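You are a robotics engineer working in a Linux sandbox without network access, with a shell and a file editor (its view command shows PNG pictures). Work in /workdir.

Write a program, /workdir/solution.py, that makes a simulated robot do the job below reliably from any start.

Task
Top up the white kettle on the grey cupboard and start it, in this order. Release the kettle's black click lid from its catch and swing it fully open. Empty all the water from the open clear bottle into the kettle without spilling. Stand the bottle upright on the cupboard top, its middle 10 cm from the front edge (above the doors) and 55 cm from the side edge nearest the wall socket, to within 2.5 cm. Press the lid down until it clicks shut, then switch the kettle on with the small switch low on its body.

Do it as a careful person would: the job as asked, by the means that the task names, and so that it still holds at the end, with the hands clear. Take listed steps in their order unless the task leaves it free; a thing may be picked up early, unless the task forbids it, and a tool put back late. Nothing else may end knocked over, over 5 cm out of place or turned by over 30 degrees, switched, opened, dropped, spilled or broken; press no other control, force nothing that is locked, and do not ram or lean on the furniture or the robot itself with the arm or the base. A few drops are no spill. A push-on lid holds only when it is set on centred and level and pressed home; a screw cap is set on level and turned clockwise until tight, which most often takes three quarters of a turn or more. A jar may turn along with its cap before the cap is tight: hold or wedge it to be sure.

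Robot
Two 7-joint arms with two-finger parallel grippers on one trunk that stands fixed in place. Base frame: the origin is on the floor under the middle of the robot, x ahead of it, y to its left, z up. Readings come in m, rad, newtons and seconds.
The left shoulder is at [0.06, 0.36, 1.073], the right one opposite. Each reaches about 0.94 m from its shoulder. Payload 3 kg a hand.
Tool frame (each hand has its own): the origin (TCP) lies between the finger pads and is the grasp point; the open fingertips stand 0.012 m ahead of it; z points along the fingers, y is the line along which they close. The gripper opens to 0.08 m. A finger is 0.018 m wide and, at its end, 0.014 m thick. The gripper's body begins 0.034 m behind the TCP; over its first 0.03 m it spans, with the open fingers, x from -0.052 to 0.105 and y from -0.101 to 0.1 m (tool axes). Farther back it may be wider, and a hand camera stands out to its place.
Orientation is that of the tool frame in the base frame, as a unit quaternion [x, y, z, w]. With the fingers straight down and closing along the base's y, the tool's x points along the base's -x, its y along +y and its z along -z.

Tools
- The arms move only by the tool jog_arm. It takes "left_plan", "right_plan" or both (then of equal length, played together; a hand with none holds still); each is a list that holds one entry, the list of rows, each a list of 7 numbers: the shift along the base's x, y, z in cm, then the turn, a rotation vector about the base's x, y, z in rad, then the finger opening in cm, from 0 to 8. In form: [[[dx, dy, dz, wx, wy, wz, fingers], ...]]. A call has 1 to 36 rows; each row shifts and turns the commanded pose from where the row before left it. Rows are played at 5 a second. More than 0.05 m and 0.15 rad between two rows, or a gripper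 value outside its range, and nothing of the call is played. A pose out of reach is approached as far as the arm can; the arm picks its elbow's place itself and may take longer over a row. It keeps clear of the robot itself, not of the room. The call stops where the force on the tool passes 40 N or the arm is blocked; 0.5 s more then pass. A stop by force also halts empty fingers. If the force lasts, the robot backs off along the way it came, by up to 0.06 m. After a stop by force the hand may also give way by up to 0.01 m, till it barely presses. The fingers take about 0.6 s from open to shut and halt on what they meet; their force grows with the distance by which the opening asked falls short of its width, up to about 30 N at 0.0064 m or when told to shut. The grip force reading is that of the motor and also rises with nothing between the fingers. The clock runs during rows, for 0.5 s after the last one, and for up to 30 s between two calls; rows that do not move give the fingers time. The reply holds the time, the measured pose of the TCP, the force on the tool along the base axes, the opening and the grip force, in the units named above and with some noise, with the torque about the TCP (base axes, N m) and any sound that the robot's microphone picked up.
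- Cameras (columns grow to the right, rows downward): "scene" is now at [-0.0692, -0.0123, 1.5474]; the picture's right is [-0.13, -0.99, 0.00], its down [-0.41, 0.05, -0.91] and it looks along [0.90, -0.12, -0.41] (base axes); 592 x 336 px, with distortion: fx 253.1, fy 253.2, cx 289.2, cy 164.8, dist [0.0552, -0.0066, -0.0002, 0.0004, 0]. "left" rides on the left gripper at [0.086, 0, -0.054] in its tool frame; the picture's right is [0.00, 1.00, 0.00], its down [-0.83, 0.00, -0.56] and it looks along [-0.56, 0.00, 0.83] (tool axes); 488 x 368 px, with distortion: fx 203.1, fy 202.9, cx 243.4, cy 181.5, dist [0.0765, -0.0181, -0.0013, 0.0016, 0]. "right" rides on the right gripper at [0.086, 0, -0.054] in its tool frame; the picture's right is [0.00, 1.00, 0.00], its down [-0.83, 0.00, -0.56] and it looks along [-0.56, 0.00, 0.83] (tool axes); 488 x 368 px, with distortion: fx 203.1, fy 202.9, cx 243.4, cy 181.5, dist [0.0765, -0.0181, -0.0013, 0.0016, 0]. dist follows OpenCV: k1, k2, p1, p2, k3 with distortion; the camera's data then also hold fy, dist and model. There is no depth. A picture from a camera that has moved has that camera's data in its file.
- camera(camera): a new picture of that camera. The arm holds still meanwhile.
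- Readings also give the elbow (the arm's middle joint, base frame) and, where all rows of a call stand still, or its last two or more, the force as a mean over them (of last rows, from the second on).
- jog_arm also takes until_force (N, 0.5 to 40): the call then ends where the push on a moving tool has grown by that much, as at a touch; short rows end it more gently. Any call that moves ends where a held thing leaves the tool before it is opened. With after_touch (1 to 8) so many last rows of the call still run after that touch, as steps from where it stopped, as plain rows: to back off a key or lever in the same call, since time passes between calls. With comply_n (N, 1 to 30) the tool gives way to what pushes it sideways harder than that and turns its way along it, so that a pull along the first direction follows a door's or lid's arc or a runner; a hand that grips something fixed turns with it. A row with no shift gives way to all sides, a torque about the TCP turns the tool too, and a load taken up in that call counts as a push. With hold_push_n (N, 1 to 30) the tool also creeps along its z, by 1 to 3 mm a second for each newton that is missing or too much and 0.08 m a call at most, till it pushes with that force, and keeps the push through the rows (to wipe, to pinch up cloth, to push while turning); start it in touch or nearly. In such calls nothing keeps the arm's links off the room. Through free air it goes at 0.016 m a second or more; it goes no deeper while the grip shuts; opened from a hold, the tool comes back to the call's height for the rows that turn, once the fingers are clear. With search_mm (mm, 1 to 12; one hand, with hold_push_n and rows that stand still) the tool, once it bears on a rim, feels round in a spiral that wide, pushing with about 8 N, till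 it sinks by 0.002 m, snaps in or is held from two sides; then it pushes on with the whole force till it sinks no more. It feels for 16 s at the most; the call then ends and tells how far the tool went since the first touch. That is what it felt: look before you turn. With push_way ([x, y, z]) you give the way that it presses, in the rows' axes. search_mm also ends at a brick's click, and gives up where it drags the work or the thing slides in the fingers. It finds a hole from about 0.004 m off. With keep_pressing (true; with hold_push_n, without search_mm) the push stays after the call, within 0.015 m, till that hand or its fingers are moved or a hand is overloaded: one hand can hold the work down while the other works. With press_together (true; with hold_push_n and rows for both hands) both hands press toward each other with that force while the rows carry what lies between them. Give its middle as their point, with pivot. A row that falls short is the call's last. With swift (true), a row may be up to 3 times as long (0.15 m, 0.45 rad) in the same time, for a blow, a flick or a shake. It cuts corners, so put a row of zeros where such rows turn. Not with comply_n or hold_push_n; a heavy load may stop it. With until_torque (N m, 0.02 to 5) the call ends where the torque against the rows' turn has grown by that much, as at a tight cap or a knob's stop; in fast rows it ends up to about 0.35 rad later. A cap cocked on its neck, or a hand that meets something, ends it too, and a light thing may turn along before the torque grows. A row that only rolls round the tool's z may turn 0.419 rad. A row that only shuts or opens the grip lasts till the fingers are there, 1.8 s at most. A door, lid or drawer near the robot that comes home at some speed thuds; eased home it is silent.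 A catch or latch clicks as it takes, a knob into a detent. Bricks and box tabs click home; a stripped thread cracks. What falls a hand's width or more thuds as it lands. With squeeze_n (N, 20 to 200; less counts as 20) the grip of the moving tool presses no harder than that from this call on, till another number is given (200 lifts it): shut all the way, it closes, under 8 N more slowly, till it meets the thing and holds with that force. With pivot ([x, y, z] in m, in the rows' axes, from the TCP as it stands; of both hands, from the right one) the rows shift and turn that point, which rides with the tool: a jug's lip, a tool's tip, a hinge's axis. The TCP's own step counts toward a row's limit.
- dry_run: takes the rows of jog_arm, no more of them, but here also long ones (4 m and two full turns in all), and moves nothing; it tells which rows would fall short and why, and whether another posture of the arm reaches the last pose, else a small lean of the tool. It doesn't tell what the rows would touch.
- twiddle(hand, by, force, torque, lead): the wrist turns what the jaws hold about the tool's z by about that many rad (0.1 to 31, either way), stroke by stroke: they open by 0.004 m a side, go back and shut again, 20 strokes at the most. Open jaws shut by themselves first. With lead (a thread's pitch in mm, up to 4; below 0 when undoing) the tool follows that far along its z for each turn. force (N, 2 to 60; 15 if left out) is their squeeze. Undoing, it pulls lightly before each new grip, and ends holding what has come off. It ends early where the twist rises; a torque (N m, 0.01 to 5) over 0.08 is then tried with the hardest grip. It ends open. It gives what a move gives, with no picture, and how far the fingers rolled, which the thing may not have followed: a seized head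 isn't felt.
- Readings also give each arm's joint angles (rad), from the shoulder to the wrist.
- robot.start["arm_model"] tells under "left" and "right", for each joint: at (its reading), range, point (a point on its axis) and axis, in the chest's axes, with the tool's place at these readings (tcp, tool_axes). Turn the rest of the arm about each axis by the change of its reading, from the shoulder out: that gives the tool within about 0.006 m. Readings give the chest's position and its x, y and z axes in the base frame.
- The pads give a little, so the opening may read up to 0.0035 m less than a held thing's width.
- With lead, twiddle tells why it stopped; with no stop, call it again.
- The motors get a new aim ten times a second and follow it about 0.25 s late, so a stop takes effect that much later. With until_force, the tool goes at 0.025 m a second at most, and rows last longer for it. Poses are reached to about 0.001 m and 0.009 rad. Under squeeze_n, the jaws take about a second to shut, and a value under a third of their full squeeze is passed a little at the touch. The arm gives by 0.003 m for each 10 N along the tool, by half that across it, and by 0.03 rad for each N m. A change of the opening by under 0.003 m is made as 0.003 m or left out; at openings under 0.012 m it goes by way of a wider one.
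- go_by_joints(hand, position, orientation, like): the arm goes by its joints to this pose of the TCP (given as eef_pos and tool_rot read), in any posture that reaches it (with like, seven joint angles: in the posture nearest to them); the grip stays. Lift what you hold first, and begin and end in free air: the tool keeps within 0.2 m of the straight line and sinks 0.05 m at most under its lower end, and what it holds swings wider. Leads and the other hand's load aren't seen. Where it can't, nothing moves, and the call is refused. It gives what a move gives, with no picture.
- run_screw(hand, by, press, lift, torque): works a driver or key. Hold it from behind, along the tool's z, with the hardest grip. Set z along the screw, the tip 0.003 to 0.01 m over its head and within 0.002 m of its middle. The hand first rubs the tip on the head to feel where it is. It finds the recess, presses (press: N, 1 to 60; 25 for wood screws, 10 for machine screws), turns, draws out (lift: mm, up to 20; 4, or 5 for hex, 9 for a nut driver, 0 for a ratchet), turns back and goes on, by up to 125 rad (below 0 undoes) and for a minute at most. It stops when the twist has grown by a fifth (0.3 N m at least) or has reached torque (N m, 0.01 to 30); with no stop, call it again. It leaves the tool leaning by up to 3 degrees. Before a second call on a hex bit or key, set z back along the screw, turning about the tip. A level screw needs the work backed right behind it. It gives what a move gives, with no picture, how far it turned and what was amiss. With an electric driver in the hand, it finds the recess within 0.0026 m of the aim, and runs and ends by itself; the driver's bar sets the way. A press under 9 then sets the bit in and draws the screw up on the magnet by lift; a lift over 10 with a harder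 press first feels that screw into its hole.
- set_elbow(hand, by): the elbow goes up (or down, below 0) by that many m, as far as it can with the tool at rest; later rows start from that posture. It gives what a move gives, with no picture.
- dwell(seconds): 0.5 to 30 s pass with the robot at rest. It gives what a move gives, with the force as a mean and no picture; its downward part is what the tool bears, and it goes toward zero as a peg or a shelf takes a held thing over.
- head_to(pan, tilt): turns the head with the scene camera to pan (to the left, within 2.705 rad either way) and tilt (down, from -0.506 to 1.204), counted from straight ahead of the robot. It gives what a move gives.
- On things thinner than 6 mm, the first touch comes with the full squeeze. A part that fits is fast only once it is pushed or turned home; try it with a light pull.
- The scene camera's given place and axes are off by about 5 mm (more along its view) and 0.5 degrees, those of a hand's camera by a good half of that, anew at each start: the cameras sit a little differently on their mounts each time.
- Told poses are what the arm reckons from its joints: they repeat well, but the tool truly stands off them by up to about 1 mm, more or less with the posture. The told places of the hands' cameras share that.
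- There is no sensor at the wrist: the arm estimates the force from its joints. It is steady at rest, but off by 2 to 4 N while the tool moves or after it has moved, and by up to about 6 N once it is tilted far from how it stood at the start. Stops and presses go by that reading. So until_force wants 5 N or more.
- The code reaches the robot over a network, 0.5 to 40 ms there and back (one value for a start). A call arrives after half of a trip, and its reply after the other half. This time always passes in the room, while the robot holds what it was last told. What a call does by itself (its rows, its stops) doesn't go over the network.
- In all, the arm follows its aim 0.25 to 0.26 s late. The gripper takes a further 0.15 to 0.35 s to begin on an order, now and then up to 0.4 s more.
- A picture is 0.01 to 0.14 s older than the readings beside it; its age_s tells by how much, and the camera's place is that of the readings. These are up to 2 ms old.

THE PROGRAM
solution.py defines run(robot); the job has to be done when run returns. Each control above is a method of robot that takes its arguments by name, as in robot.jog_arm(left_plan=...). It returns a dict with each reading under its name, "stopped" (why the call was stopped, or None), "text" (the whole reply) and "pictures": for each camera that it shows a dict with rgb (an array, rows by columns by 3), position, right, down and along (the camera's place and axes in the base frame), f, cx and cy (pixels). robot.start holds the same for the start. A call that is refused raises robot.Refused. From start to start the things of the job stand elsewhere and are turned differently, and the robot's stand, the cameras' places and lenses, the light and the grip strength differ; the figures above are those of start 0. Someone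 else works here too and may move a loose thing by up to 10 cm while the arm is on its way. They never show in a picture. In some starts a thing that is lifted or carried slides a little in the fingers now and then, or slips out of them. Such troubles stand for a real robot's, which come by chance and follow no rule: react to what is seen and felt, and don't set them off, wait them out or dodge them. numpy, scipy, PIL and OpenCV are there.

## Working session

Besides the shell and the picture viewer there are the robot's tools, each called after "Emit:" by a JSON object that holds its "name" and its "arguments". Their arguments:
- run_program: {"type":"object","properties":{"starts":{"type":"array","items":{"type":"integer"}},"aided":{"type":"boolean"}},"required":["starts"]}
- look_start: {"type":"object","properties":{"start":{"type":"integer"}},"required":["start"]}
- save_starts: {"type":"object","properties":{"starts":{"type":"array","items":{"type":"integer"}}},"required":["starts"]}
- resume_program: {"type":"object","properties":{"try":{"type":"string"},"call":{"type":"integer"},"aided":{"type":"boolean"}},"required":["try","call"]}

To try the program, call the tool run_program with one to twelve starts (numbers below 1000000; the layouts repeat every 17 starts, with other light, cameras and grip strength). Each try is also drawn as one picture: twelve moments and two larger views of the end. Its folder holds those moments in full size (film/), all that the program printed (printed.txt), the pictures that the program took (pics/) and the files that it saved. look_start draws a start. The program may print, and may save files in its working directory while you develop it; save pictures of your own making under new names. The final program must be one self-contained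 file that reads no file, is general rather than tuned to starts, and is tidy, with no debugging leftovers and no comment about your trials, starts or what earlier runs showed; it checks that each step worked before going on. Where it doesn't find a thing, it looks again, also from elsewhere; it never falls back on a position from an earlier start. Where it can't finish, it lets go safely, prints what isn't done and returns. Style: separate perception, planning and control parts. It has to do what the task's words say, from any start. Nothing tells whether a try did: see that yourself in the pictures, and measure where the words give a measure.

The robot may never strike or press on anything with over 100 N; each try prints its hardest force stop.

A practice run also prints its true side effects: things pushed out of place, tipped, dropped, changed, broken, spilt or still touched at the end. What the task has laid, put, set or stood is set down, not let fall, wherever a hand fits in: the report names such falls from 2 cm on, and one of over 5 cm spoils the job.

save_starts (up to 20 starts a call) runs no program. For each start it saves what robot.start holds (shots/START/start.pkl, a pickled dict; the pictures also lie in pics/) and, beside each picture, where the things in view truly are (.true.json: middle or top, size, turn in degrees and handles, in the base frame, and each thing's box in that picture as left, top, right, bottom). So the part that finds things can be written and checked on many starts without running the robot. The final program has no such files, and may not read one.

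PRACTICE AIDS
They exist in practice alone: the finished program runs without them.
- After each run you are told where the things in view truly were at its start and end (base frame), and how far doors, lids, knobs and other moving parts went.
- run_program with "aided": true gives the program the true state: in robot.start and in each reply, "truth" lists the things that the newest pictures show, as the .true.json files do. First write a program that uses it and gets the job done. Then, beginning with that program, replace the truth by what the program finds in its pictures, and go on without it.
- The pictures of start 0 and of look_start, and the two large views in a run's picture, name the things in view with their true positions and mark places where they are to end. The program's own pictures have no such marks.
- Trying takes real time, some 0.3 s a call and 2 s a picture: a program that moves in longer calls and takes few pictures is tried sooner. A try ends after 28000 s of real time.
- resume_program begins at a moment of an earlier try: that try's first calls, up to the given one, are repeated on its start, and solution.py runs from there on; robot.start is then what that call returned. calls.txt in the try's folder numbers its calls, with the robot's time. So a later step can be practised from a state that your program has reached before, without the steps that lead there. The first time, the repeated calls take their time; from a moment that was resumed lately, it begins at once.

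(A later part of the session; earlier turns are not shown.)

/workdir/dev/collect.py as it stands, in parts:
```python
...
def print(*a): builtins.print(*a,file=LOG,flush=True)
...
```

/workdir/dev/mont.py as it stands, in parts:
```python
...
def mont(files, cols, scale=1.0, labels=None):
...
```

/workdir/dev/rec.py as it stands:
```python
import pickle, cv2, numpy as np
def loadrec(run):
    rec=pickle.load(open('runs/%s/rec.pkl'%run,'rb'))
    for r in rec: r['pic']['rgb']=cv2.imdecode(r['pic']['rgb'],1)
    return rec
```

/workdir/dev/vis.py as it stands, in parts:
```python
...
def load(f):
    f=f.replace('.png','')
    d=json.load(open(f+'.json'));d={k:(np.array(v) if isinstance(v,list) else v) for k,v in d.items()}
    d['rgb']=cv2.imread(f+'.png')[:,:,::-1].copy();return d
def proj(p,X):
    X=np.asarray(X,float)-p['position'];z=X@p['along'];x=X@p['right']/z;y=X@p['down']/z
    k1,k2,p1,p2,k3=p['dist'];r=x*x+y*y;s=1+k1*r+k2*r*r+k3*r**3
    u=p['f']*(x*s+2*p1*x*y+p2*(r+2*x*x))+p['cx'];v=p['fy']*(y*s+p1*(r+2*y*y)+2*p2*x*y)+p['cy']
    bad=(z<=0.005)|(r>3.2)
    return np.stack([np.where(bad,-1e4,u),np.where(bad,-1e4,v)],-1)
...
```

```bash
cd /workdir; cat >> dev/rec.py <<'E'
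import glob,os
RUNS=[os.path.basename(d) for d in sorted(glob.glob('runs/01[123]*'))]
def get(rec,tag,cam,n=0): return [r for r in rec if r['tag']==tag and r['cam']==cam][n]
E
python3 - <<'E'
import sys; sys.path.insert(0,'dev')
from rec import *; from mont import mont; from vis import proj
ims=[];lab=[]
for run in RUNS[:4]:
    rec=loadrec(run)
    for tag,cam in (('pre','right'),('b1','left')):
        r=get(rec,tag,cam);p={k:(np.array(v) if isinstance(v,list) else v) for k,v in r['pic'].items()}
        T,w=r[cam]
        S=5
        im=cv2.resize(p['rgb'][225:325,95:395,::-1],None,fx=S*0.62,fy=S*0.62,interpolation=cv2.INTER_CUBIC);S*=0.62
        im=(255*(im/255.)**0.6).astype(np.uint8)
        for s in(-1,1):
            for x in(-0.009,0.009):
                for y in (0,0.014):
                    for z in (0.012,-0.009):
                        u=proj(p,T[:3,:3]@(x,s*(w/2+y),z)+T[:3,3])
                        cv2.circle(im,(int((u[0]-95+.5)*S),int((u[1]-225+.5)*S)),2,(0,0,255) if z>0 else (0,255,0),-1)
        ims.append(im);lab.append(run+tag)
cv2.imwrite('/tmp/a.png',mont(ims,2,1,lab))
print(r['pic'].keys())
E
```

```text
dict_keys(['position', 'right', 'down', 'along', 'f', 'cx', 'cy', 'fy', 'dist', 'model', 'age_s', 'rgb'])
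```

View /tmp/a.png

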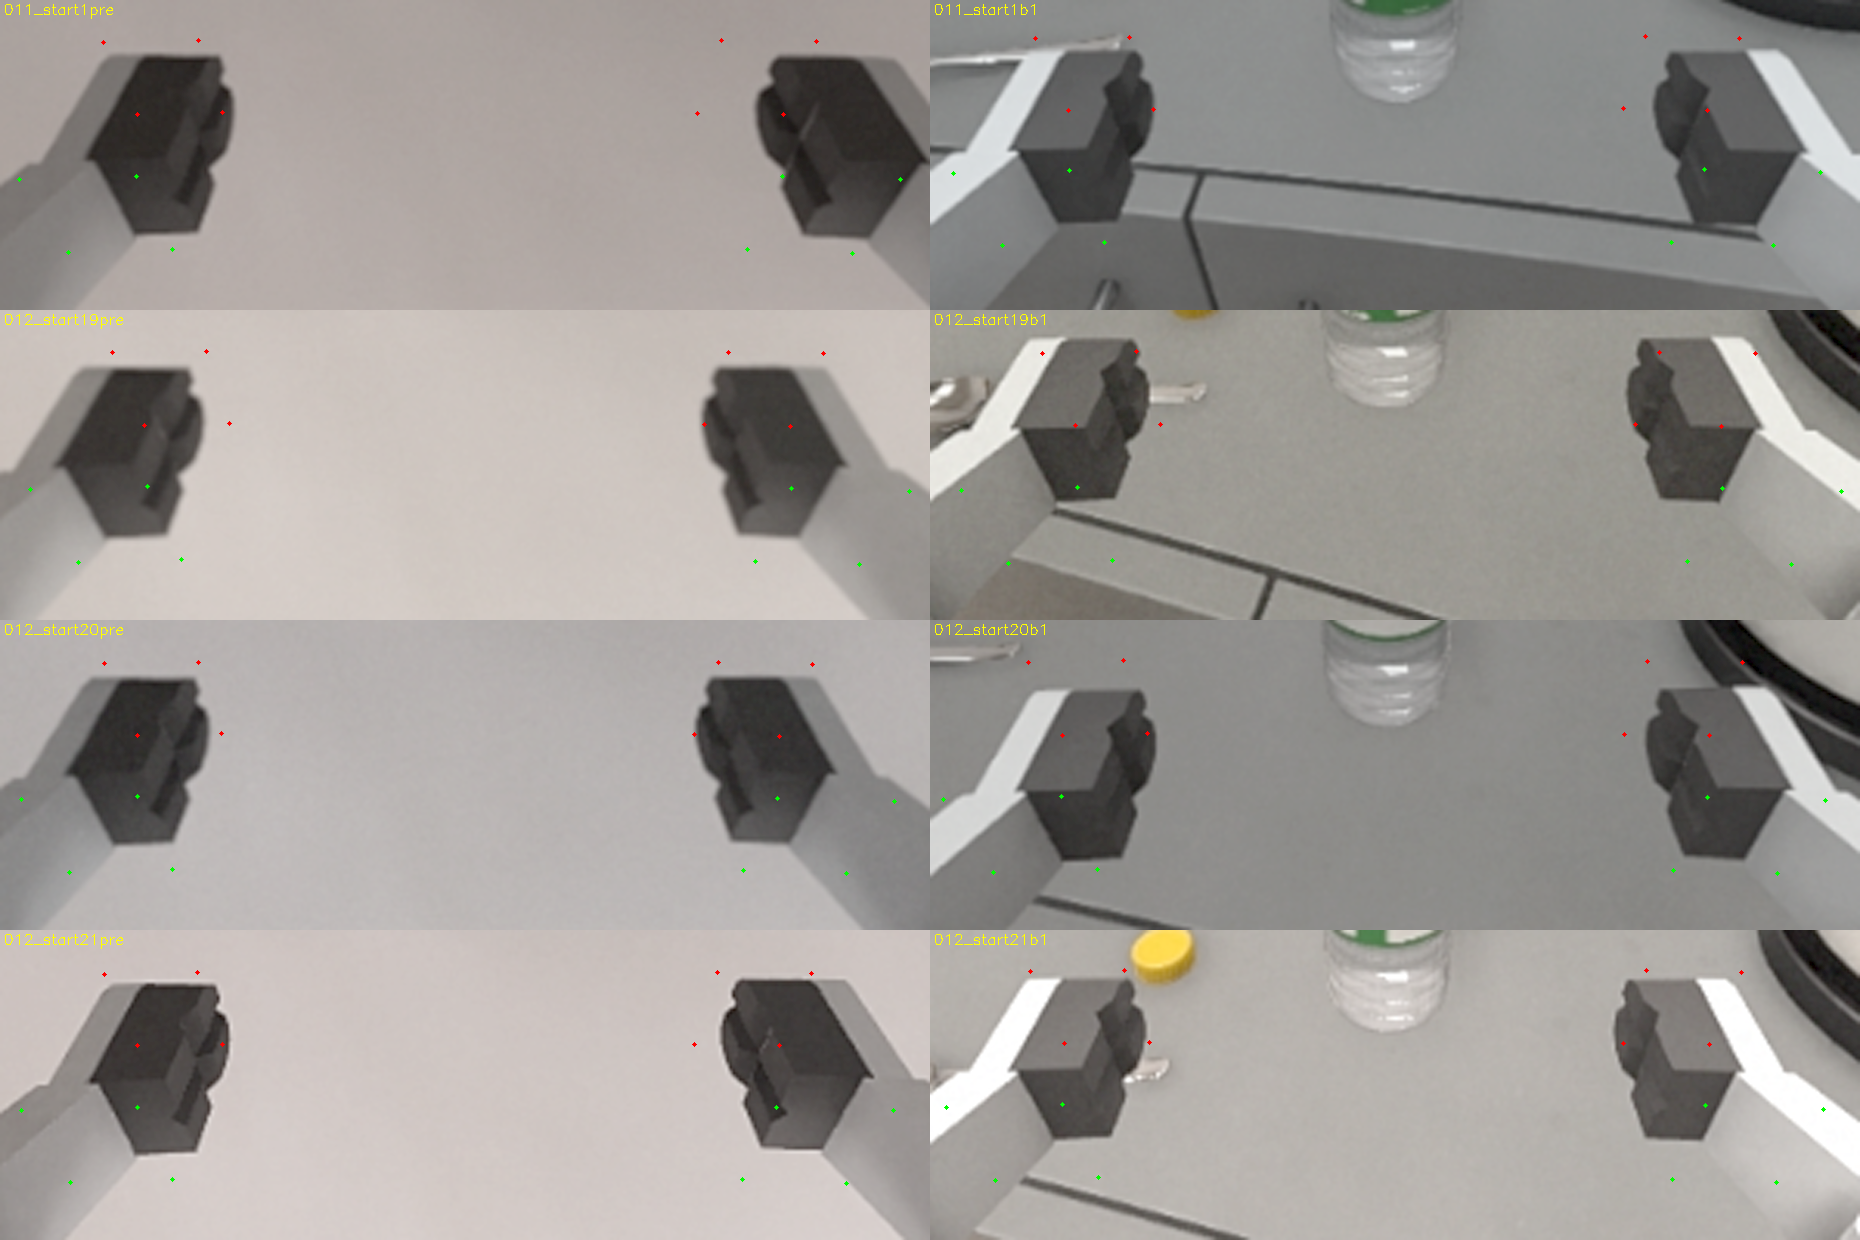

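```bash
cd /workdir; python3 - <<'E'
import sys; sys.path.insert(0,'dev')
from rec import *; from mont import mont
rec=loadrec('012_start21')
ims=[];lab=[]
for tag,cam,box in (('over','right',(110,0,360,250)),('pre','right',(110,0,360,250)),('b1','left',(260,0,488,250)),('switch','right',(110,70,360,320)),('opened','right',(40,0,340,280)),('watch','right',(90,0,340,250))):
    p=get(rec,tag,cam)['pic']; x0,y0,x1,y1=box
    im=cv2.resize(p['rgb'][y0:y1,x0:x1,::-1],None,fx=2.3,fy=2.3,interpolation=cv2.INTER_CUBIC)
    ims.append((255*(im/255.)**0.6).astype(np.uint8));lab.append(tag)
cv2.imwrite('/tmp/a.png',mont(ims,3,0.9,lab))
E
```

```text
(no output)
```

View /tmp/a.png

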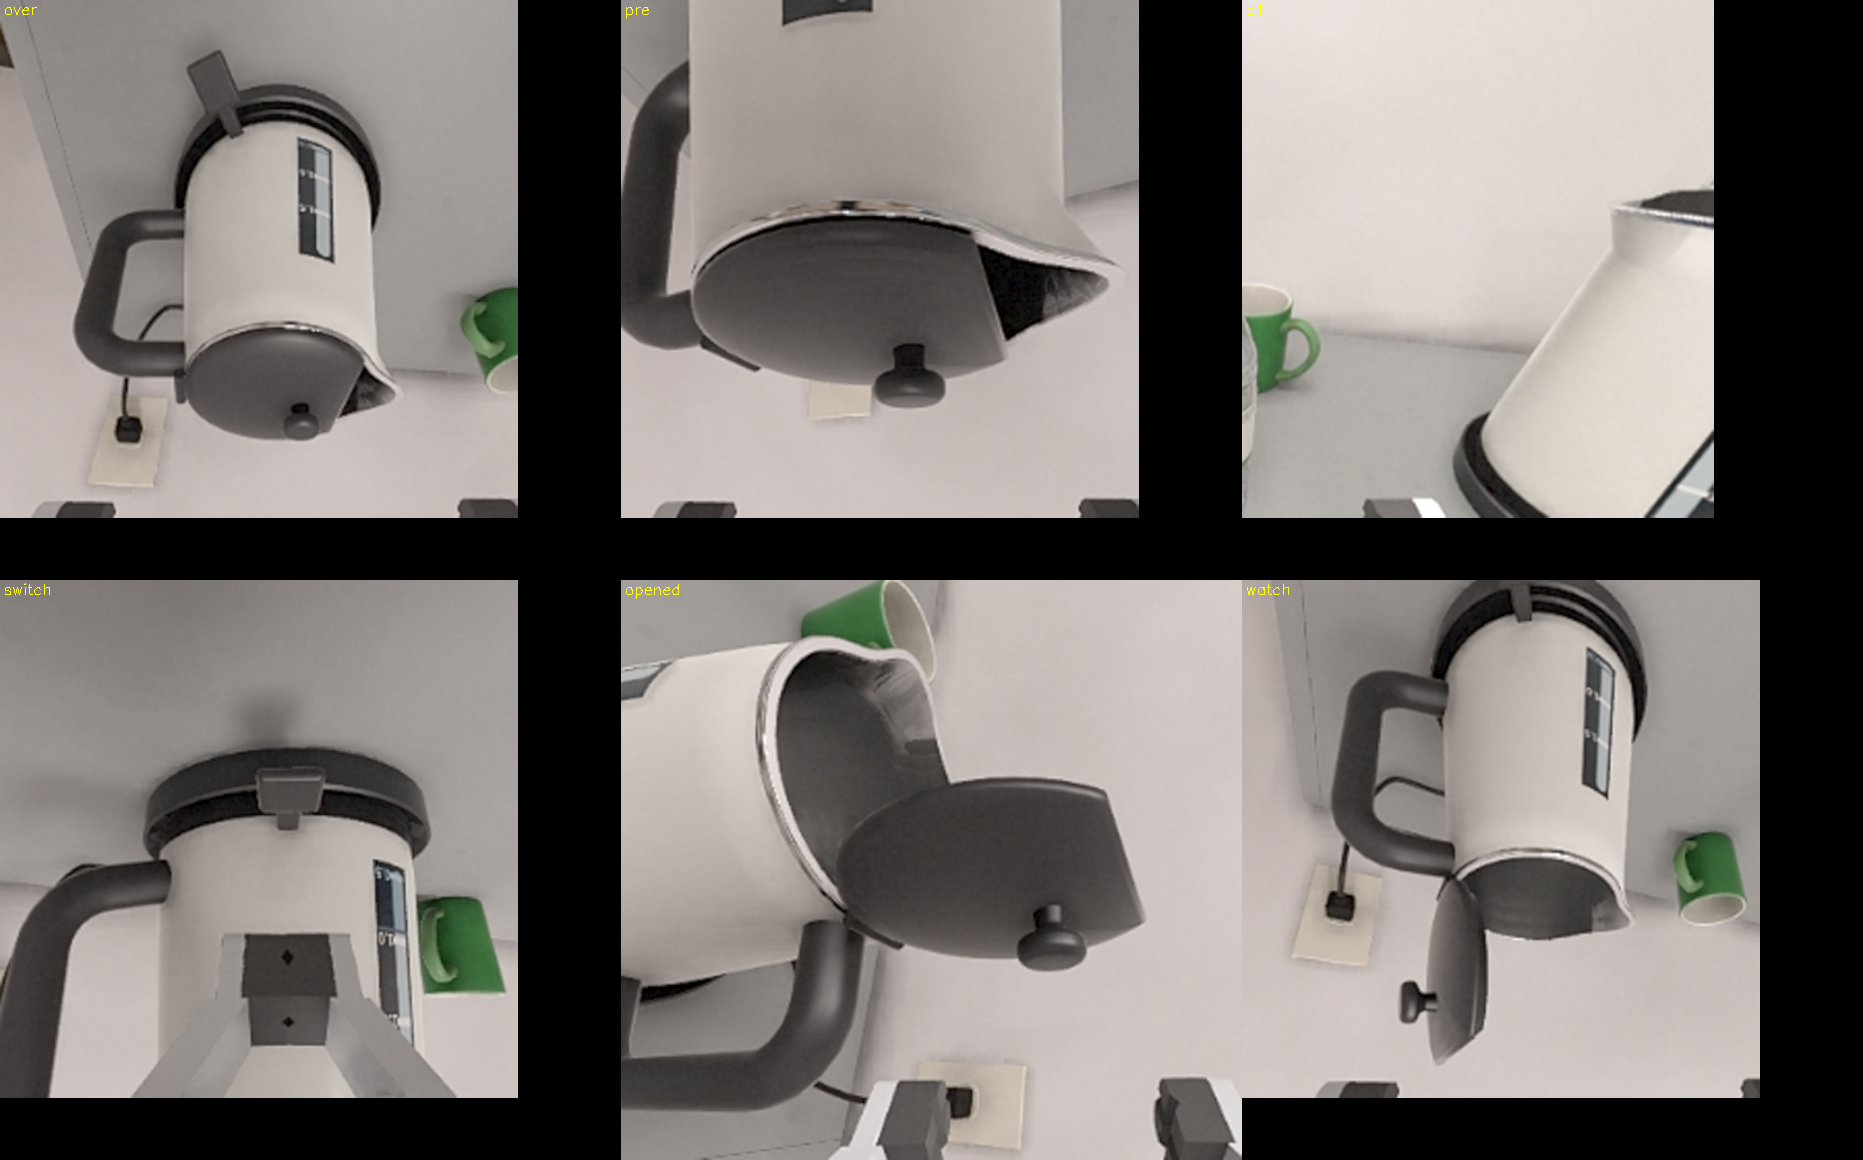

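```bash
cd /workdir; python3 - <<'E'
import sys; sys.path.insert(0,'dev')
from rec import *; from mont import mont
rec=loadrec('012_start21')
ims=[]
for tag,cam in (('b1','left'),('pre','right')):
    p=get(rec,tag,cam)['pic']; x0,y0=110,230
    im=cv2.resize(p['rgb'][y0:y0+80,x0:x0+70,::-1],None,fx=12,fy=12,interpolation=cv2.INTER_CUBIC)
    im=(255*(im/255.)**0.7).astype(np.uint8)
    for u in range(110,180,10): cv2.line(im,(int((u-x0+.5)*12),0),(int((u-x0+.5)*12),960),(0,255,255),1);cv2.putText(im,str(u),(int((u-x0+.5)*12)+2,12),0,.5,(0,0,255))
    for v in range(230,310,10): cv2.line(im,(0,int((v-y0+.5)*12)),(840,int((v-y0+.5)*12)),(0,255,255),1);cv2.putText(im,str(v),(2,int((v-y0+.5)*12)-2),0,.5,(0,0,255))
    ims.append(im)
    T,w=get(rec,tag,cam)[cam]
    print(T[:3,:3].T@(np.array(p['position'])-T[:3,3]),T[:3,:3].T@p['along'],p['f'],p['cx'],p['cy'],w)
cv2.imwrite('/tmp/a.png',mont(ims,2,1))
E
```

```text
[ 0.0861      0.00122821 -0.05430232] [-0.5607     -0.00216495  0.82811166] 203.1 243.4 181.5 0.08
[ 0.08692974  0.00091168 -0.05419806] [-0.56302127 -0.00147207  0.82643787] 203.1 243.4 181.5 0.08
```

View /tmp/a.png

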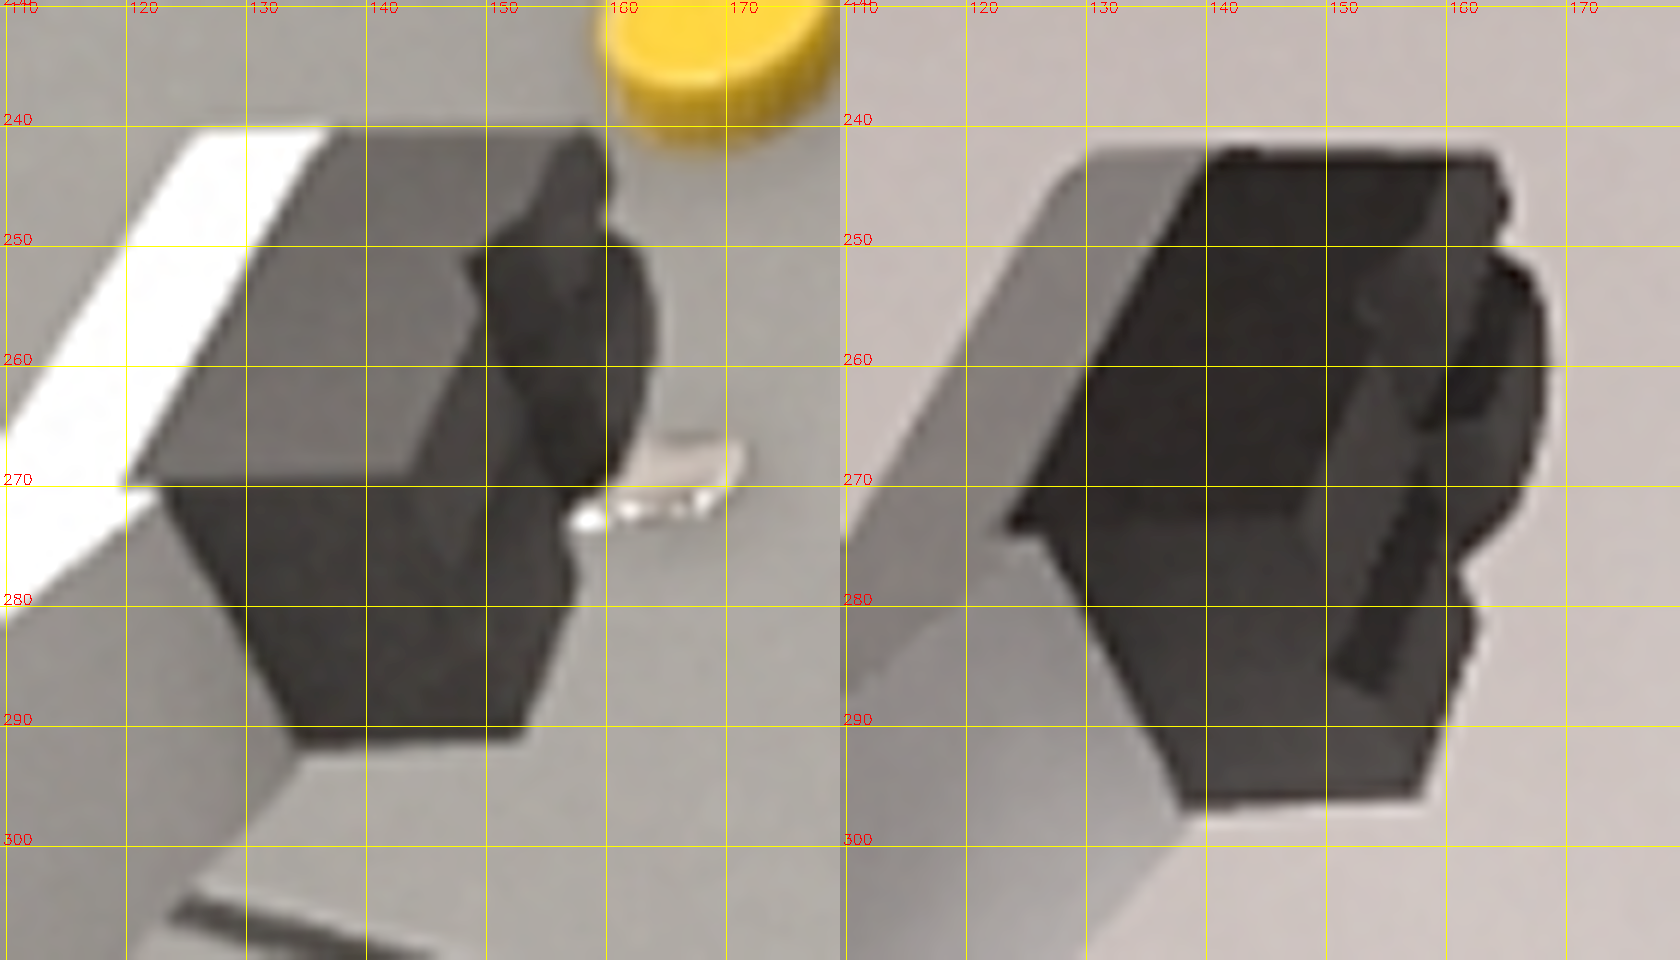

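```bash
cd /workdir; cat > dev/eng.py <<'E'
import cv2
import numpy as np
from scipy.spatial.transform import Rotation
np.set_printoptions(precision=4,suppress=True,linewidth=200)
UP = np.array([0.0, 0.0, 1.0])

def pose(position=(0, 0, 0), rotation=np.eye(3)):
    m = np.eye(4); m[:3, :3], m[:3, 3] = rotation, position
    return m
def turn(axis, degrees):
    return Rotation.from_rotvec(np.asarray(axis, float) * np.radians(degrees)).as_matrix()
def apply(m, points):
    return np.asarray(points, float) @ m[:3, :3].T + m[:3, 3]
def about(point, axis, degrees):
    r = turn(axis, degrees)
    return pose(point - r @ point, r)
def circles(*rings, n=36):
    a = np.linspace(0, 2 * np.pi, n, endpoint=False)
    return np.vstack([np.c_[r * np.cos(a), r * np.sin(a), np.full(n, z)] for r, z in rings])
def box(xs, ys, zs):
    return np.array([(x, y, z) for x in xs for y in ys for z in zs], float)

class Picture:
    def __init__(self, data, correction=np.eye(4)):
        self.rgb = np.asarray(data["rgb"], np.float32)
        self.grey = self.rgb.mean(axis=2)
        self.pose = pose(data["position"], np.column_stack([data["right"], data["down"], data["along"]])) @ correction
        self.focal = np.array([data["f"], data.get("fy", data["f"])])
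        self.centre = np.array([data["cx"], data["cy"]])
        self.distortion = np.array(data.get("dist", np.zeros(5)), float)
    @property
    def position(self): return self.pose[:3, 3]
    def flatten(self, points):
        local = (np.asarray(points, float) - self.position) @ self.pose[:3, :3]
        return local[..., :2] / np.maximum(local[..., 2:], 0.005)
    def project(self, points):
        flat = np.clip(self.flatten(points), -1.5, 1.5)
        x, y = flat[..., 0], flat[..., 1]
        k1, k2, p1, p2, k3 = self.distortion
        r = x * x + y * y
        s = 1 + r * (k1 + r * (k2 + r * k3))
        bent = np.stack([x * s + 2 * p1 * x * y + p2 * (r + 2 * x * x), y * s + p1 * (r + 2 * y * y) + 2 * p2 * x * y], -1)
        return bent * self.focal + self.centre
    def rays(self, pixels):
        lens = np.array([[self.focal[0], 0, self.centre[0]], [0, self.focal[1], self.centre[1]], [0, 0, 1]])
        flat = cv2.undistortPoints(np.array(pixels, float).reshape(-1, 1, 2), lens, self.distortion)[:, 0]
        rays = np.c_[flat, np.ones(len(flat))] @ self.pose[:3, :3].T
        return rays / np.linalg.norm(rays, axis=1, keepdims=True)
    def shows(self, pixels, margin=2):
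        size = np.array(self.grey.shape[::-1])
        return np.all((pixels >= margin) & (pixels <= size - 1 - margin), axis=-1)

from scipy.ndimage import map_coordinates
def sample(layer, pixels):
    return map_coordinates(layer, [pixels[..., 1], pixels[..., 0]], order=1, mode="nearest")

def outline(picture, points, spacing=4.0):
    flat = picture.flatten(points) * picture.focal
    first = cv2.convexHull(flat.astype(np.float32), returnPoints=False).ravel()
    second = np.roll(first, -1)
    sides = flat[second] - flat[first]
    lengths = np.linalg.norm(sides, axis=1)
    ends = np.cumsum(lengths)
    at = np.linspace(0, ends[-1], int(np.clip(ends[-1] / spacing, 8, 150)), endpoint=False) + 0.1
    side = np.minimum(np.searchsorted(ends, at), len(ends) - 1)
    share = np.clip((ends[side] - at) / lengths[side], 0, 1)
    mix = np.zeros((len(at), len(points)))
    mix[np.arange(len(at)), first[side]] = share
    mix[np.arange(len(at)), second[side]] += 1 - share
    return mix, sides[side, ::-1] * (1, -1) / lengths[side, None]

def inside(pixels, corners):
    hull = cv2.convexHull(corners.astype(np.float32))[:, 0]
    sides = np.roll(hull, -1, 0) - hull
    d = pixels[:, None] - hull
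    return np.all(sides[:, 0] * d[..., 1] - sides[:, 1] * d[..., 0] >= 0, axis=1)

def nearest_rise(layer, pixels, normals, reach, least):
    steps = np.arange(-reach - 1.5, reach + 1.51, 0.5)
    line = pixels[:, None] + steps[:, None] * normals[:, None]
    across = (normals[:, ::-1] * (1, -1))[:, None]
    profile = np.mean([sample(layer, line + k * across) for k in (-1, 0, 1)], axis=0)
    rise, steps = profile[:, 4:] - profile[:, :-4], steps[2:-2]
    peak = (rise[:, 1:-1] >= rise[:, :-2]) & (rise[:, 1:-1] > rise[:, 2:])
    merit = np.where(peak, np.sqrt(np.maximum(rise[:, 1:-1], 0)) * np.exp(-0.5 * (steps[1:-1] / reach) ** 2), 0)
    rows, best = np.arange(len(pixels)), merit.argmax(axis=1) + 1
    a, b, c = (rise[rows, best + k] for k in (-1, 0, 1))
    offset = steps[best] + 0.25 * (a - c) / np.minimum(a - 2 * b + c, -1e-6)
    return offset, (merit.max(axis=1) > 0) & (b > least)
E
cat > dev/pads.py <<'E'
import sys; sys.path.insert(0,'dev')
from eng import *; from rec import *; import pickle
from scipy.optimize import least_squares
st=pickle.load(open('shots/3/start.pkl','rb'))
for s in ('left','right'):
    T=pose(st[s+'_eef_pos'],Rotation.from_quat(st[s+'_tool_rot']).as_matrix()); M=np.linalg.inv(T)@Picture(st['pictures'][s]).pose; print(M, np.degrees(np.arctan2(-M[0,2],M[2,2])))
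rec=loadrec('012_start21'); p=Picture(get(rec,'pre','right')['pic'])
MOUNT=pose((0.086,0,-0.054),turn((0,1,0),-34)@turn(UP,90)); print(MOUNT)
p.pose=MOUNT
px=[(140,242),(164,242),(168.5,256),(168.3,266),(158,296),(138,297),(123.5,273)]
xs=[0.009,0.009,-0.005,-0.009,-0.009,-0.009,0.009]
for u,x in zip(px,xs):
    r=p.rays([u])[0]; print(p.position+r*(x-p.position[0])/r[0])
E
python3 dev/pads.py
```

```text
[[ 0.0008 -0.8269 -0.5624  0.0854]
 [ 1.      0.0012 -0.0004 -0.0001]
 [ 0.001  -0.5624  0.8269 -0.0541]
 [ 0.      0.      0.      1.    ]] 34.220831998341566
[[ 0.0014 -0.8267 -0.5627  0.0869]
 [ 1.      0.0016  0.0001  0.0001]
 [ 0.0008 -0.5627  0.8267 -0.0539]
 [ 0.      0.      0.      1.    ]] 34.2414756990498
[[ 0.     -0.829  -0.5592  0.086 ]
 [ 1.      0.      0.      0.    ]
 [ 0.     -0.5592  0.829  -0.054 ]
 [ 0.      0.      0.      1.    ]]
[ 0.009  -0.0479  0.0099]
[ 0.009  -0.037   0.0097]
[-0.005  -0.0385  0.0124]
[-0.009  -0.0384  0.0095]
[-0.009  -0.0383 -0.0051]
[-0.009  -0.047  -0.0053]
[ 0.009  -0.0478 -0.0052]
```

```bash
cd /workdir; cat >> dev/eng.py <<'E'

def fit_outlines(model, guess, spread, pictures, reaches, start=None, keep=None):
    """model(values) -> list of (points, layer name, sign); visible(picture, parts, index, points, pixels, normals)"""
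    guess, spread = np.array(guess, float), np.array(spread, float)
    values = guess.copy() if start is None else np.array(start, float)
    for reach in reaches:
        parts, edges, wanted = model.parts(values), [], 0
        for picture in pictures:
            for i, points in enumerate(parts):
                mix, normals = outline(picture, points)
                pixels = picture.project(mix @ points)
                use = picture.shows(pixels) & model.visible(picture, values, parts, i, mix @ points, pixels + 2.5 * normals)
                mix, normals, pixels = mix[use], normals[use], pixels[use]
                offset, found = nearest_rise(model.layer(picture, i), pixels, normals, reach, model.least)
                wanted += len(mix)
                edges.append((picture, i, mix[found], normals[found], (pixels + offset[:, None] * normals)[found]))
        def misses(values):
            parts = model.parts(values)
            return np.concatenate([np.sum((p.project(mix @ parts[i]) - seen) * n, axis=1) for p, i, mix, n, seen in edges])
        for _ in range(3):
            miss = misses(values)
            slope = np.column_stack([(misses(values + step) - miss) / 0.01 for step in np.diag(spread * 0.01)])
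            weight = 1 / (1 + (miss / (0.3 * reach)) ** 2) / (0.5 + 0.3 * reach) ** 2
            values += spread * np.linalg.solve((slope.T * weight) @ slope + np.eye(len(values)), (guess - values) / spread - (slope.T * weight) @ miss)
    if keep is not None: keep += edges
    return values, np.sum(np.abs(misses(values)) < 1.2) / max(wanted, 30)

MOUNT = pose((0.086, 0, -0.054), turn((0, 1, 0), -34.2) @ turn(UP, 90))
PAD = np.array([(0.009, 0.0079, 0.0099), (0.009, -0.003, 0.0097), (-0.005, -0.0015, 0.0124), (-0.009, -0.0016, 0.0095), (-0.009, -0.0017, -0.0051), (-0.009, 0.007, -0.0053), (0.009, 0.0078, -0.0052)])
class Pads:
    least = 8
    def __init__(self, picture, width): self.camera, self.width = picture.pose, width
    def correction(self, values): return pose(values[:3], Rotation.from_rotvec(values[3:]).as_matrix())
    def parts(self, values):
        tool = self.camera @ np.linalg.inv(MOUNT @ self.correction(values))
        return [apply(tool, (PAD + (0, self.width / 2, 0)) * (1, side, 1)) for side in (-1, 1)]
    def visible(self, picture, values, parts, i, points, beside): return True
    def layer(self, picture, i): return picture.grey
def calibrate(data, width, keep=None):
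    picture = Picture(data); pads = Pads(picture, width)
    fits = []
    for x in (-0.004, 0, 0.004):
        for y in (-0.004, 0, 0.004):
            k = []
            fits.append(fit_outlines(pads, np.zeros(6), [0.004] * 3 + [0.003] * 3, [picture], (8, 5, 3, 2), start=(x, y, 0, 0, 0, 0), keep=k) + (k,))
    v, s, k = max(fits, key=lambda f: f[1])
    if keep is not None: keep += k
    return v, s
E
cat > dev/pads.py <<'E'
import sys; sys.path.insert(0,'dev')
from eng import *; from rec import *; import pickle,time
Ms=[]
for i in range(17):
  st=pickle.load(open('shots/%d/start.pkl'%i,'rb'))
  for s in ('left','right'):
    T=pose(st[s+'_eef_pos'],Rotation.from_quat(st[s+'_tool_rot']).as_matrix()); Ms.append(np.linalg.inv(T)@Picture(st['pictures'][s]).pose)
M=np.mean(Ms,0);print(M,np.degrees(np.arctan2(-M[0,2],M[2,2])))
out={}
for run in RUNS:
    rec=loadrec(run)
    for cam,tags in (('right',('start','over','watch')),('left',('start','b0','b1'))):
        s=run[4:]+' '+cam
        for tag in tags:
            r=get(rec,tag,cam);t=time.time()
            v,sup=calibrate(r['pic'],r[cam][1]); out[run,cam,tag]=v
            s+=' | %s %.2f'%((v*1e3).round(1),sup)
        print(s)
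print(time.time()-t)
V=np.array(list(out.values()));print(V.mean(0)*1e3,V.std(0)*1e3)
E
python3 dev/pads.py
```

```text
[[-0.0003 -0.8267 -0.5626  0.0863]
 [ 1.     -0.0002 -0.0002  0.0001]
 [ 0.     -0.5626  0.8267 -0.054 ]
 [ 0.      0.      0.      1.    ]] 34.23410253732831
start1 right | [-1.3  0.2  2.9  0.4  0.1 -0.3] 0.50 | [-1.8  0.7  3.9  0.3  0.  -0.1] 0.53 | [-0.9  0.   2.   0.4  0.1  0.1] 0.54
start1 left | [-4.4  0.5  1.2  0.2 -0.2  0.5] 0.56 | [ 1.1  0.2  0.3  0.2  0.2 -0.1] 0.58 | [-4.5  0.5  1.   0.2 -0.   0.9] 0.55
start19 right | [ 4.2 -0.8 -0.1  0.1  0.4 -0.2] 0.58 | [ 4.2 -0.7  0.1  0.1  0.4  0. ] 0.56 | [ 4.2 -0.8 -0.2  0.3  0.4 -0.3] 0.58
start19 left | [-1.5  2.9 -2.8 -0.2  0.2  0.3] 0.54 | [-1.9  2.5 -3.6 -0.2  0.2  0.8] 0.53 | [-1.8  2.6 -3.5 -0.1  0.1  0.8] 0.53
start20 right | [-1.1 -1.3 -2.1  0.1  0.5  1.3] 0.56 | [-1.1 -1.4 -2.   0.1  0.5  1.4] 0.56 | [-1.  -1.2 -1.8  0.1  0.5  1.2] 0.55
start20 left | [ 0.7 -2.8 -0.6  0.3  0.4  0.7] 0.51 | [ 0.3 -2.5  0.3  0.2  0.3  0.8] 0.59 | [-3.7 -2.7 -0.7  0.3  0.5  2. ] 0.53
start21 right | [-2.2  1.8  3.9  0.   0.5  1.1] 0.53 | [-2.2  1.9  3.8  0.1  1.1  1.8] 0.55 | [-2.2  1.8  3.9  0.   0.7  1.2] 0.53
start21 left | [ 2.   0.9 -1.2 -0.2 -0.1 -0.7] 0.51 | [ 2.   0.9 -1.2 -0.2 -0.1 -0.5] 0.49 | [ 2.   0.9 -1.2 -0.2 -0.1 -0.4] 0.50
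start22 right | [ 4.1 -1.2  2.5  0.3  0.9  1.2] 0.59 | [ 4.2 -1.2  2.3  0.3  0.9  1.1] 0.58 | [ 4.1 -1.2  2.5  0.3  1.   1.3] 0.59
start22 left | [-0.9  4.9 -0.8 -0.3  0.6  0.6] 0.57 | [-0.9  4.9 -0.8 -0.2  0.7  0.7] 0.50 | [-0.9  4.7 -0.8 -0.3  0.5  1.1] 0.50
start23 right | [-1.6 -3.8 -2.5  0.4  0.1  0.9] 0.56 | [-1.6 -3.8 -2.5  0.4  0.2  1. ] 0.56 | [-2.4 -4.5 -4.3  0.4 -0.1  0.6] 0.53
start23 left | [-0.   2.4  0.5 -0.   0.1 -0.3] 0.50 | [ 2.3  0.4 -3.2 -0.1  0.1 -0.3] 0.56 | [ 2.4  0.3 -3.5 -0.   0.1 -0.2] 0.54
start24 right | [-3.2  0.3  0.7  0.1  0.4  1.7] 0.56 | [-3.2  0.3  0.7  0.1  0.4  1.7] 0.57 | [-3.1  0.3  0.7  0.1  0.5  1.8] 0.56
start24 left | [-1.   0.8  1.4  0.1  0.6  1.4] 0.53 | [4.3 0.3 0.3 0.2 0.6 0.2] 0.66 | [-1.3  0.5  0.8  0.1  0.1  1.1] 0.54
start25 right | [-0.8 -2.7 -0.8  0.2 -0.2 -0. ] 0.57 | [-0.8 -2.8 -0.8  0.2 -0.1 -0. ] 0.57 | [ 3.5 -2.6 -0.6  0.2  0.  -0.6] 0.57
start25 left | [-0.8 -0.7  3.9  0.3  0.8  1.9] 0.55 | [ 4.2 -0.6  4.7  0.4  0.3  0.2] 0.52 | [ 5.7 -1.6  2.2  0.3  0.6 -0.1] 0.44
start26 right | [ 5.4  1.4  1.1  0.2 -0.1 -1.6] 0.59 | [-0.1  1.2  0.8  0.1 -0.3 -0.9] 0.55 | [ 4.9  1.7  2.   0.  -0.2 -1.6] 0.57
start26 left | [-0.5 -0.7  1.   0.3 -0.8 -1.7] 0.55 | [-0.8 -1.   0.4  0.2 -0.3 -0.4] 0.56 | [-0.7 -0.9  0.8  0.4 -0.3 -1. ] 0.55
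start27 right | [-0.3 -1.4  2.   0.3 -0.2 -0.1] 0.55 | [ 4.9 -1.2  2.6  0.4 -0.1 -1.4] 0.56 | [ 4.9 -1.1  2.7  0.4 -0.1 -1.3] 0.56
start27 left | [-2.9 -1.2 -0.1  0.1  0.4  0.6] 0.51 | [-2.  -2.4 -0.1  0.4  0.3  0.7] 0.55 | [-2.9 -1.2 -0.1  0.1  0.2  0.6] 0.51
start28 right | [-2.9  1.6 -3.1  0.  -0.5 -0.8] 0.55 | [-2.6  1.8 -2.2 -0.  -0.4 -0.7] 0.56 | [-3.1  1.5 -3.1  0.  -0.5 -0.5] 0.55
start28 left | [-2.7 -0.  -2.  -0.  -0.1  0.1] 0.49 | [-2.7 -0.1 -2.  -0.   0.1  0.7] 0.53 | [-2.7 -0.1 -2.  -0.  -0.   0.3] 0.52
start29 right | [-0.3  3.3 -1.6 -0.2  0.6  1.1] 0.55 | [-0.6  3.1 -2.  -0.2  0.6  1.3] 0.50 | [-0.6  3.  -1.5 -0.3 -0.1 -0.4] 0.54
start29 left | [-1.5 -0.4 -3.9  0.1  0.5  1. ] 0.54 | [-1.5 -0.6 -4.   0.  -0.2 -0.4] 0.54 | [-1.5 -0.4 -3.9 -0.   0.3  0.6] 0.53
start30 right | [-1.   0.1  1.1  0.3  0.1  0.5] 0.53 | [-0.8 -0.2  0.9  0.  -0.4 -0.4] 0.51 | [-0.8 -0.2  1.1  0.  -0.3 -0.4] 0.51
start30 left | [ 1.4  0.6 -0.3  0.2  1.2  2.6] 0.57 | [ 1.4  0.4 -0.2  0.1  0.8  1.1] 0.55 | [ 1.4  0.5 -0.3  0.   1.   1.4] 0.53
start31 right | [ 0.   1.7 -0.2 -0.   1.   1.9] 0.50 | [ 0.1  1.7 -0.1 -0.1  0.8  1.4] 0.49 | [-0.   1.6 -0.1 -0.1  0.4  0.1] 0.54
start31 left | [-2.1 -2.7 -0.5  0.2  0.1  0.8] 0.54 | [ 3.7 -4.2 -4.   0.4  0.2 -0.4] 0.63 | [-2.5 -3.1 -1.2  0.3  0.1  1. ] 0.57
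start32 right | [ 1.3  1.9 -2.9 -0.1 -0.  -0.6] 0.54 | [ 1.4  1.8 -2.9 -0.1  0.  -0.4] 0.55 | [ 1.2  2.  -2.4 -0.2  0.1 -0.1] 0.55
start32 left | [-0.5  1.7 -1.2 -0.1 -0.6 -1. ] 0.51 | [-0.5  1.6 -1.2 -0.2 -0.7 -1.2] 0.49 | [-0.5  1.6 -1.2 -0.2 -0.6 -1. ] 0.50
start33 right | [-2.1  0.4  1.5  0.2  0.5  2. ] 0.56 | [-2.1  0.4  1.5  0.2  0.5  1.9] 0.56 | [-2.   0.5  1.7  0.2  0.5  2. ] 0.56
start33 left | [-1.4  1.5  0.7  0.1 -0.6 -1.2] 0.50 | [ 3.3 -2.2 -8.   0.2 -0.1 -0.5] 0.57 | [-1.4  1.5  0.7 -0.  -0.3 -0.1] 0.49
0.11414766311645508
[-0.1446  0.1252 -0.3217  0.1016  0.1893  0.3476] [2.4717 1.9094 2.2185 0.1921 0.4273 0.9653]
```

```bash
cd /workdir; cat > dev/pads.py <<'E'
import sys; sys.path.insert(0,'dev')
import eng
from eng import *; from rec import *; import pickle,time
from scipy.optimize import least_squares
eng.PAD[:,1]+=0.0025
data=[]
for run in RUNS:
    rec=loadrec(run)
    for cam,tag in (('right','over'),('left','b0')):
        r=get(rec,tag,cam); data.append((r['pic'],r[cam][1]))
for it in range(4):
    fits=[]
    for d,w in data:
        k=[];v,s=calibrate(d,w,k); fits.append((v,s,k,Pads(k[0][0],w)))
    V=np.array([f[0] for f in fits]); print(V.mean(0)*1e3,V.std(0)*1e3,np.round([f[1] for f in fits],2))
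    P0=eng.PAD.copy()
    def res(x):
        eng.PAD[:,1:]=P0[:,1:]+x[:14].reshape(7,2)*1e-3; out=[x[:14]*0.05]
        for n,(v,s,k,m) in enumerate(fits):
            vv=v.copy(); vv[:3]+=x[14+3*n:17+3*n]*1e-3
            parts=m.parts(vv); out+=[np.sum((p.project(mix@parts[i])-seen)*nn,1) for p,i,mix,nn,seen in k]+[vv[:3]/0.003*0.5]
        return np.concatenate(out)
    r=least_squares(res,np.zeros(14+3*len(fits)),loss='soft_l1',f_scale=0.5,max_nfev=8); res(r.x)
    print(repr(eng.PAD.round(4)), np.median(abs(r.fun)))
E
python3 dev/pads.py
```

```text
[-0.0611 -0.5025 -1.7736  0.2751  0.2866  0.7085] [1.7983 1.754  3.2377 0.1844 0.5787 1.4634] [0.93 0.87 0.92 0.89 0.95 0.88 0.92 0.93 0.97 0.93 0.92 0.93 0.97 0.83 0.96 0.8  0.95 0.88 0.98 0.82 0.93 0.89 0.94 0.83 0.96 0.92 0.93 0.86 0.95 0.92 0.96 0.92]
array([[ 0.009 ,  0.0094,  0.0099],
       [ 0.009 , -0.0012,  0.0098],
       [-0.005 , -0.0001,  0.0117],
       [-0.009 ,  0.0006,  0.0104],
       [-0.009 ,  0.0004, -0.0047],
       [-0.009 ,  0.0086, -0.005 ],
       [ 0.009 ,  0.0096, -0.0043]]) 0.16655587462297192
[-0.0691 -0.092  -0.0414  0.0704  0.3232  0.7687] [1.7693 1.7251 3.2094 0.1728 0.7548 1.7257] [0.94 0.92 0.97 0.96 0.93 0.92 0.96 0.93 0.97 0.93 0.92 0.96 0.97 0.86 0.97 0.82 0.97 0.96 0.95 0.86 0.95 0.93 0.96 0.84 0.97 0.95 0.97 0.86 0.96 0.9  0.97 0.97]
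array([[ 0.009 ,  0.0094,  0.0098],
       [ 0.009 , -0.0013,  0.0097],
       [-0.005 , -0.0001,  0.0116],
       [-0.009 ,  0.0006,  0.0108],
       [-0.009 ,  0.0003, -0.0048],
       [-0.009 ,  0.0085, -0.005 ],
       [ 0.009 ,  0.0095, -0.0043]]) 0.15762623241071036
[-0.0691 -0.0047  0.0386  0.043   0.3224  0.7699] [1.7674 1.7209 3.2092 0.1681 0.7592 1.7346] [0.95 0.92 0.97 0.96 0.93 0.92 0.96 0.93 0.96 0.93 0.93 0.96 0.97 0.86 0.96 0.82 0.97 0.96 0.95 0.86 0.95 0.93 0.96 0.84 0.97 0.95 0.97 0.86 0.96 0.9  0.97 0.97]
array([[ 0.009 ,  0.0094,  0.0098],
       [ 0.009 , -0.0013,  0.0097],
       [-0.005 , -0.0001,  0.0117],
       [-0.009 ,  0.0006,  0.0109],
       [-0.009 ,  0.0003, -0.0048],
       [-0.009 ,  0.0086, -0.005 ],
       [ 0.009 ,  0.0095, -0.0043]]) 0.16038409997568592
[-0.0697 -0.0164  0.0247  0.0383  0.3208  0.7605] [1.7679 1.7213 3.2104 0.166  0.7594 1.7372] [0.95 0.91 0.97 0.96 0.95 0.92 0.96 0.93 0.96 0.93 0.93 0.96 0.97 0.86 0.96 0.82 0.97 0.95 0.95 0.86 0.95 0.93 0.96 0.84 0.97 0.95 0.97 0.86 0.96 0.9  0.97 0.97]
array([[ 0.009 ,  0.0094,  0.0098],
       [ 0.009 , -0.0013,  0.0097],
       [-0.005 , -0.0001,  0.0117],
       [-0.009 ,  0.0006,  0.0109],
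       [-0.009 ,  0.0003, -0.0048],
       [-0.009 ,  0.0086, -0.005 ],
       [ 0.009 ,  0.0095, -0.0043]]) 0.16055572405337687
```

```bash
cd /workdir; python3 - <<'E'
s=open('dev/eng.py').read()
import re
s=re.sub(r"PAD = np.array\(.*\n","PAD = np.array([(9, 9.4, 9.8), (9, -1.3, 9.7), (-5, -0.1, 11.7), (-9, 0.6, 10.9), (-9, 0.3, -4.8), (-9, 8.6, -5), (9, 9.5, -4.3)]) / 1000\n",s)
s=s.replace("turn((0, 1, 0), -34.2)","turn((0, 1, 0), -34.23)")
open('dev/eng.py','w').write(s)
E
cat > dev/ket.py <<'E'
import sys; sys.path.insert(0,'dev')
from eng import *; from rec import *; import pickle,time
HINGE=np.array([-0.062,0,0.215]); AX=(0,-1,0)
D=dict(br=89.5,bh=18,r0=78,z0=32,r1=63,z1=200,lr=57,lz0=213,lz1=218,lr2=30,lz2=224,cut=42,kx=13,kr=11.5,kz0=233,kz1=239,kr2=8,kz2=242,sr=5,
  hr=11,h0x=-70,h0z=70,h1x=-105,h1z=75,h2x=-120,h2z=95,h3x=-125,h3z=175,h4x=-108,h4z=196,h5x=-62,h5z=196,p0=95,p1=123,pw=11,pz0=37,pz1=42)
u=np.array([(x,y,z) for x in(-1,0,1) for y in (-1,0,1) for z in (-1,0,1) if (x,y,z)!=(0,0,0)],float)
def ball(n=60):
    k=np.arange(n)+0.5; z=1-2*k/n; a=k*2.39996; return np.c_[np.sqrt(1-z*z)*np.cos(a),np.sqrt(1-z*z)*np.sin(a),z]
BALL=ball()
def shapes(d):
    d={k:v/1000 for k,v in d.items()}; g=type('G',(),d)
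    body=circles((g.r0,g.z0),(g.r1,g.z1))
    base=circles((g.br,0),(g.br,g.bh))
    H=[(d['h%dx'%i],0,d['h%dz'%i]) for i in range(6)]
    handle=[np.vstack([BALL*g.hr+a,BALL*g.hr+b]) for a,b in zip(H,H[1:])]
    paddle=box((g.p0,g.p1),(-g.pw,g.pw),(g.pz0,g.pz1))@turn(UP,120).T
    lid=circles((g.lr,g.lz0),(g.lr,g.lz1),(g.lr2,g.lz2)); lid[:,0]=np.minimum(lid[:,0],g.cut)
    knob=circles((g.kr,g.kz0),(g.kr,g.kz1),(g.kr2,g.kz2),n=16)+(g.kx,0,0)
    stem=circles((g.sr,0.22),(g.sr,g.kz0),n=8)+(g.kx,0,0)
    return [body,base,paddle]+handle,[lid,knob,stem]
class Kettle:
    least=8
    def __init__(s): s.fixed,s.moving=shapes(D)
    def frame(s,v): return pose(v[:3],turn(UP,v[3]))
    def parts(s,v):
        f=s.frame(v); l=f@about(HINGE,AX,v[4])
        return [apply(f,p) for p in s.fixed]+[apply(l,p) for p in s.moving]
    def layer(s,p,i): return p.grey if i else -p.grey
    def visible(s,pic,v,parts,i,points,beside):
        free=beside[:,1]<pic.clear_rows
        if i==0: return free&(points[:,2]<v[2]+0.12)
        for j,other in enumerate(parts):
            if j not in (0,i): free&=~inside(beside,pic.project(other))
        to=pic.position-points; to/=np.linalg.norm(to,axis=1,keepdims=True)
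        way=points[:,None]+np.linspace(0.002,0.2,25)[:,None]*to[:,None]-v[:3]
        free&=~np.any((np.hypot(way[...,0],way[...,1])<np.interp(way[...,2],(0.023,0.212),(0.08,0.062),0,0)),axis=1)
        return free
def truth(r):
    l=r['truth']['kettle lid']; a=np.array(l['axis']); yaw=np.degrees(np.arctan2(a[1],a[0]))+90
    k=pose(l['pivot'],turn(UP,yaw))@pose(-HINGE); return np.r_[k[:3,3],yaw,l['now']]
def cal(run,rec=None):
    try: C=pickle.load(open('/tmp/cal.pkl','rb'))
    except Exception: C={}
    if run not in C:
        C[run]={'scene':np.eye(4)}
        for cam,tag in (('right','over'),('left','b0')):
            r=get(rec,tag,cam); v,s=calibrate(r['pic'],r[cam][1]); C[run][cam]=pose(v[:3],Rotation.from_rotvec(v[3:]).as_matrix())
        pickle.dump(C,open('/tmp/cal.pkl','wb'))
    return C[run]
def pic(r,C):
    p=Picture(r['pic'],C[r['cam']]); p.clear_rows=1000 if r['cam']=='scene' else 228; return p
def draw(p,model,v,edges=None,S=2):
    im=cv2.resize(p.rgb[:,:,::-1],None,fx=S,fy=S,interpolation=cv2.INTER_CUBIC).clip(0,255); im=(255*(im/255.)**0.6).astype(np.uint8)
    parts=model.parts(v)
    for i,pts in enumerate(parts):
        mix,n=outline(p,pts); px=p.project(mix@pts); use=model.visible(p,v,parts,i,mix@pts,px+2.5*n)&p.shows(px)
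        for q in px[use]: cv2.circle(im,tuple(np.round((q+.5)*S-.5).astype(int).tolist()),1,(0,0,255),-1)
    return im
if __name__=='__main__':
    from mont import mont
    run='012_start21';rec=loadrec(run);C=cal(run,rec);K=Kettle();ims=[]
    for tag,cam in (('over','right'),('pre','right'),('opened','right'),('watch','right'),('switch','right'),('b1','left')):
        r=get(rec,tag,cam); ims.append(draw(pic(r,C),K,truth(r))[:520,(130 if cam=='right' else 376):][:,:600])
    cv2.imwrite('/tmp/a.png',mont(ims,3))
E
python3 dev/ket.py
```

```text
(no output)
```

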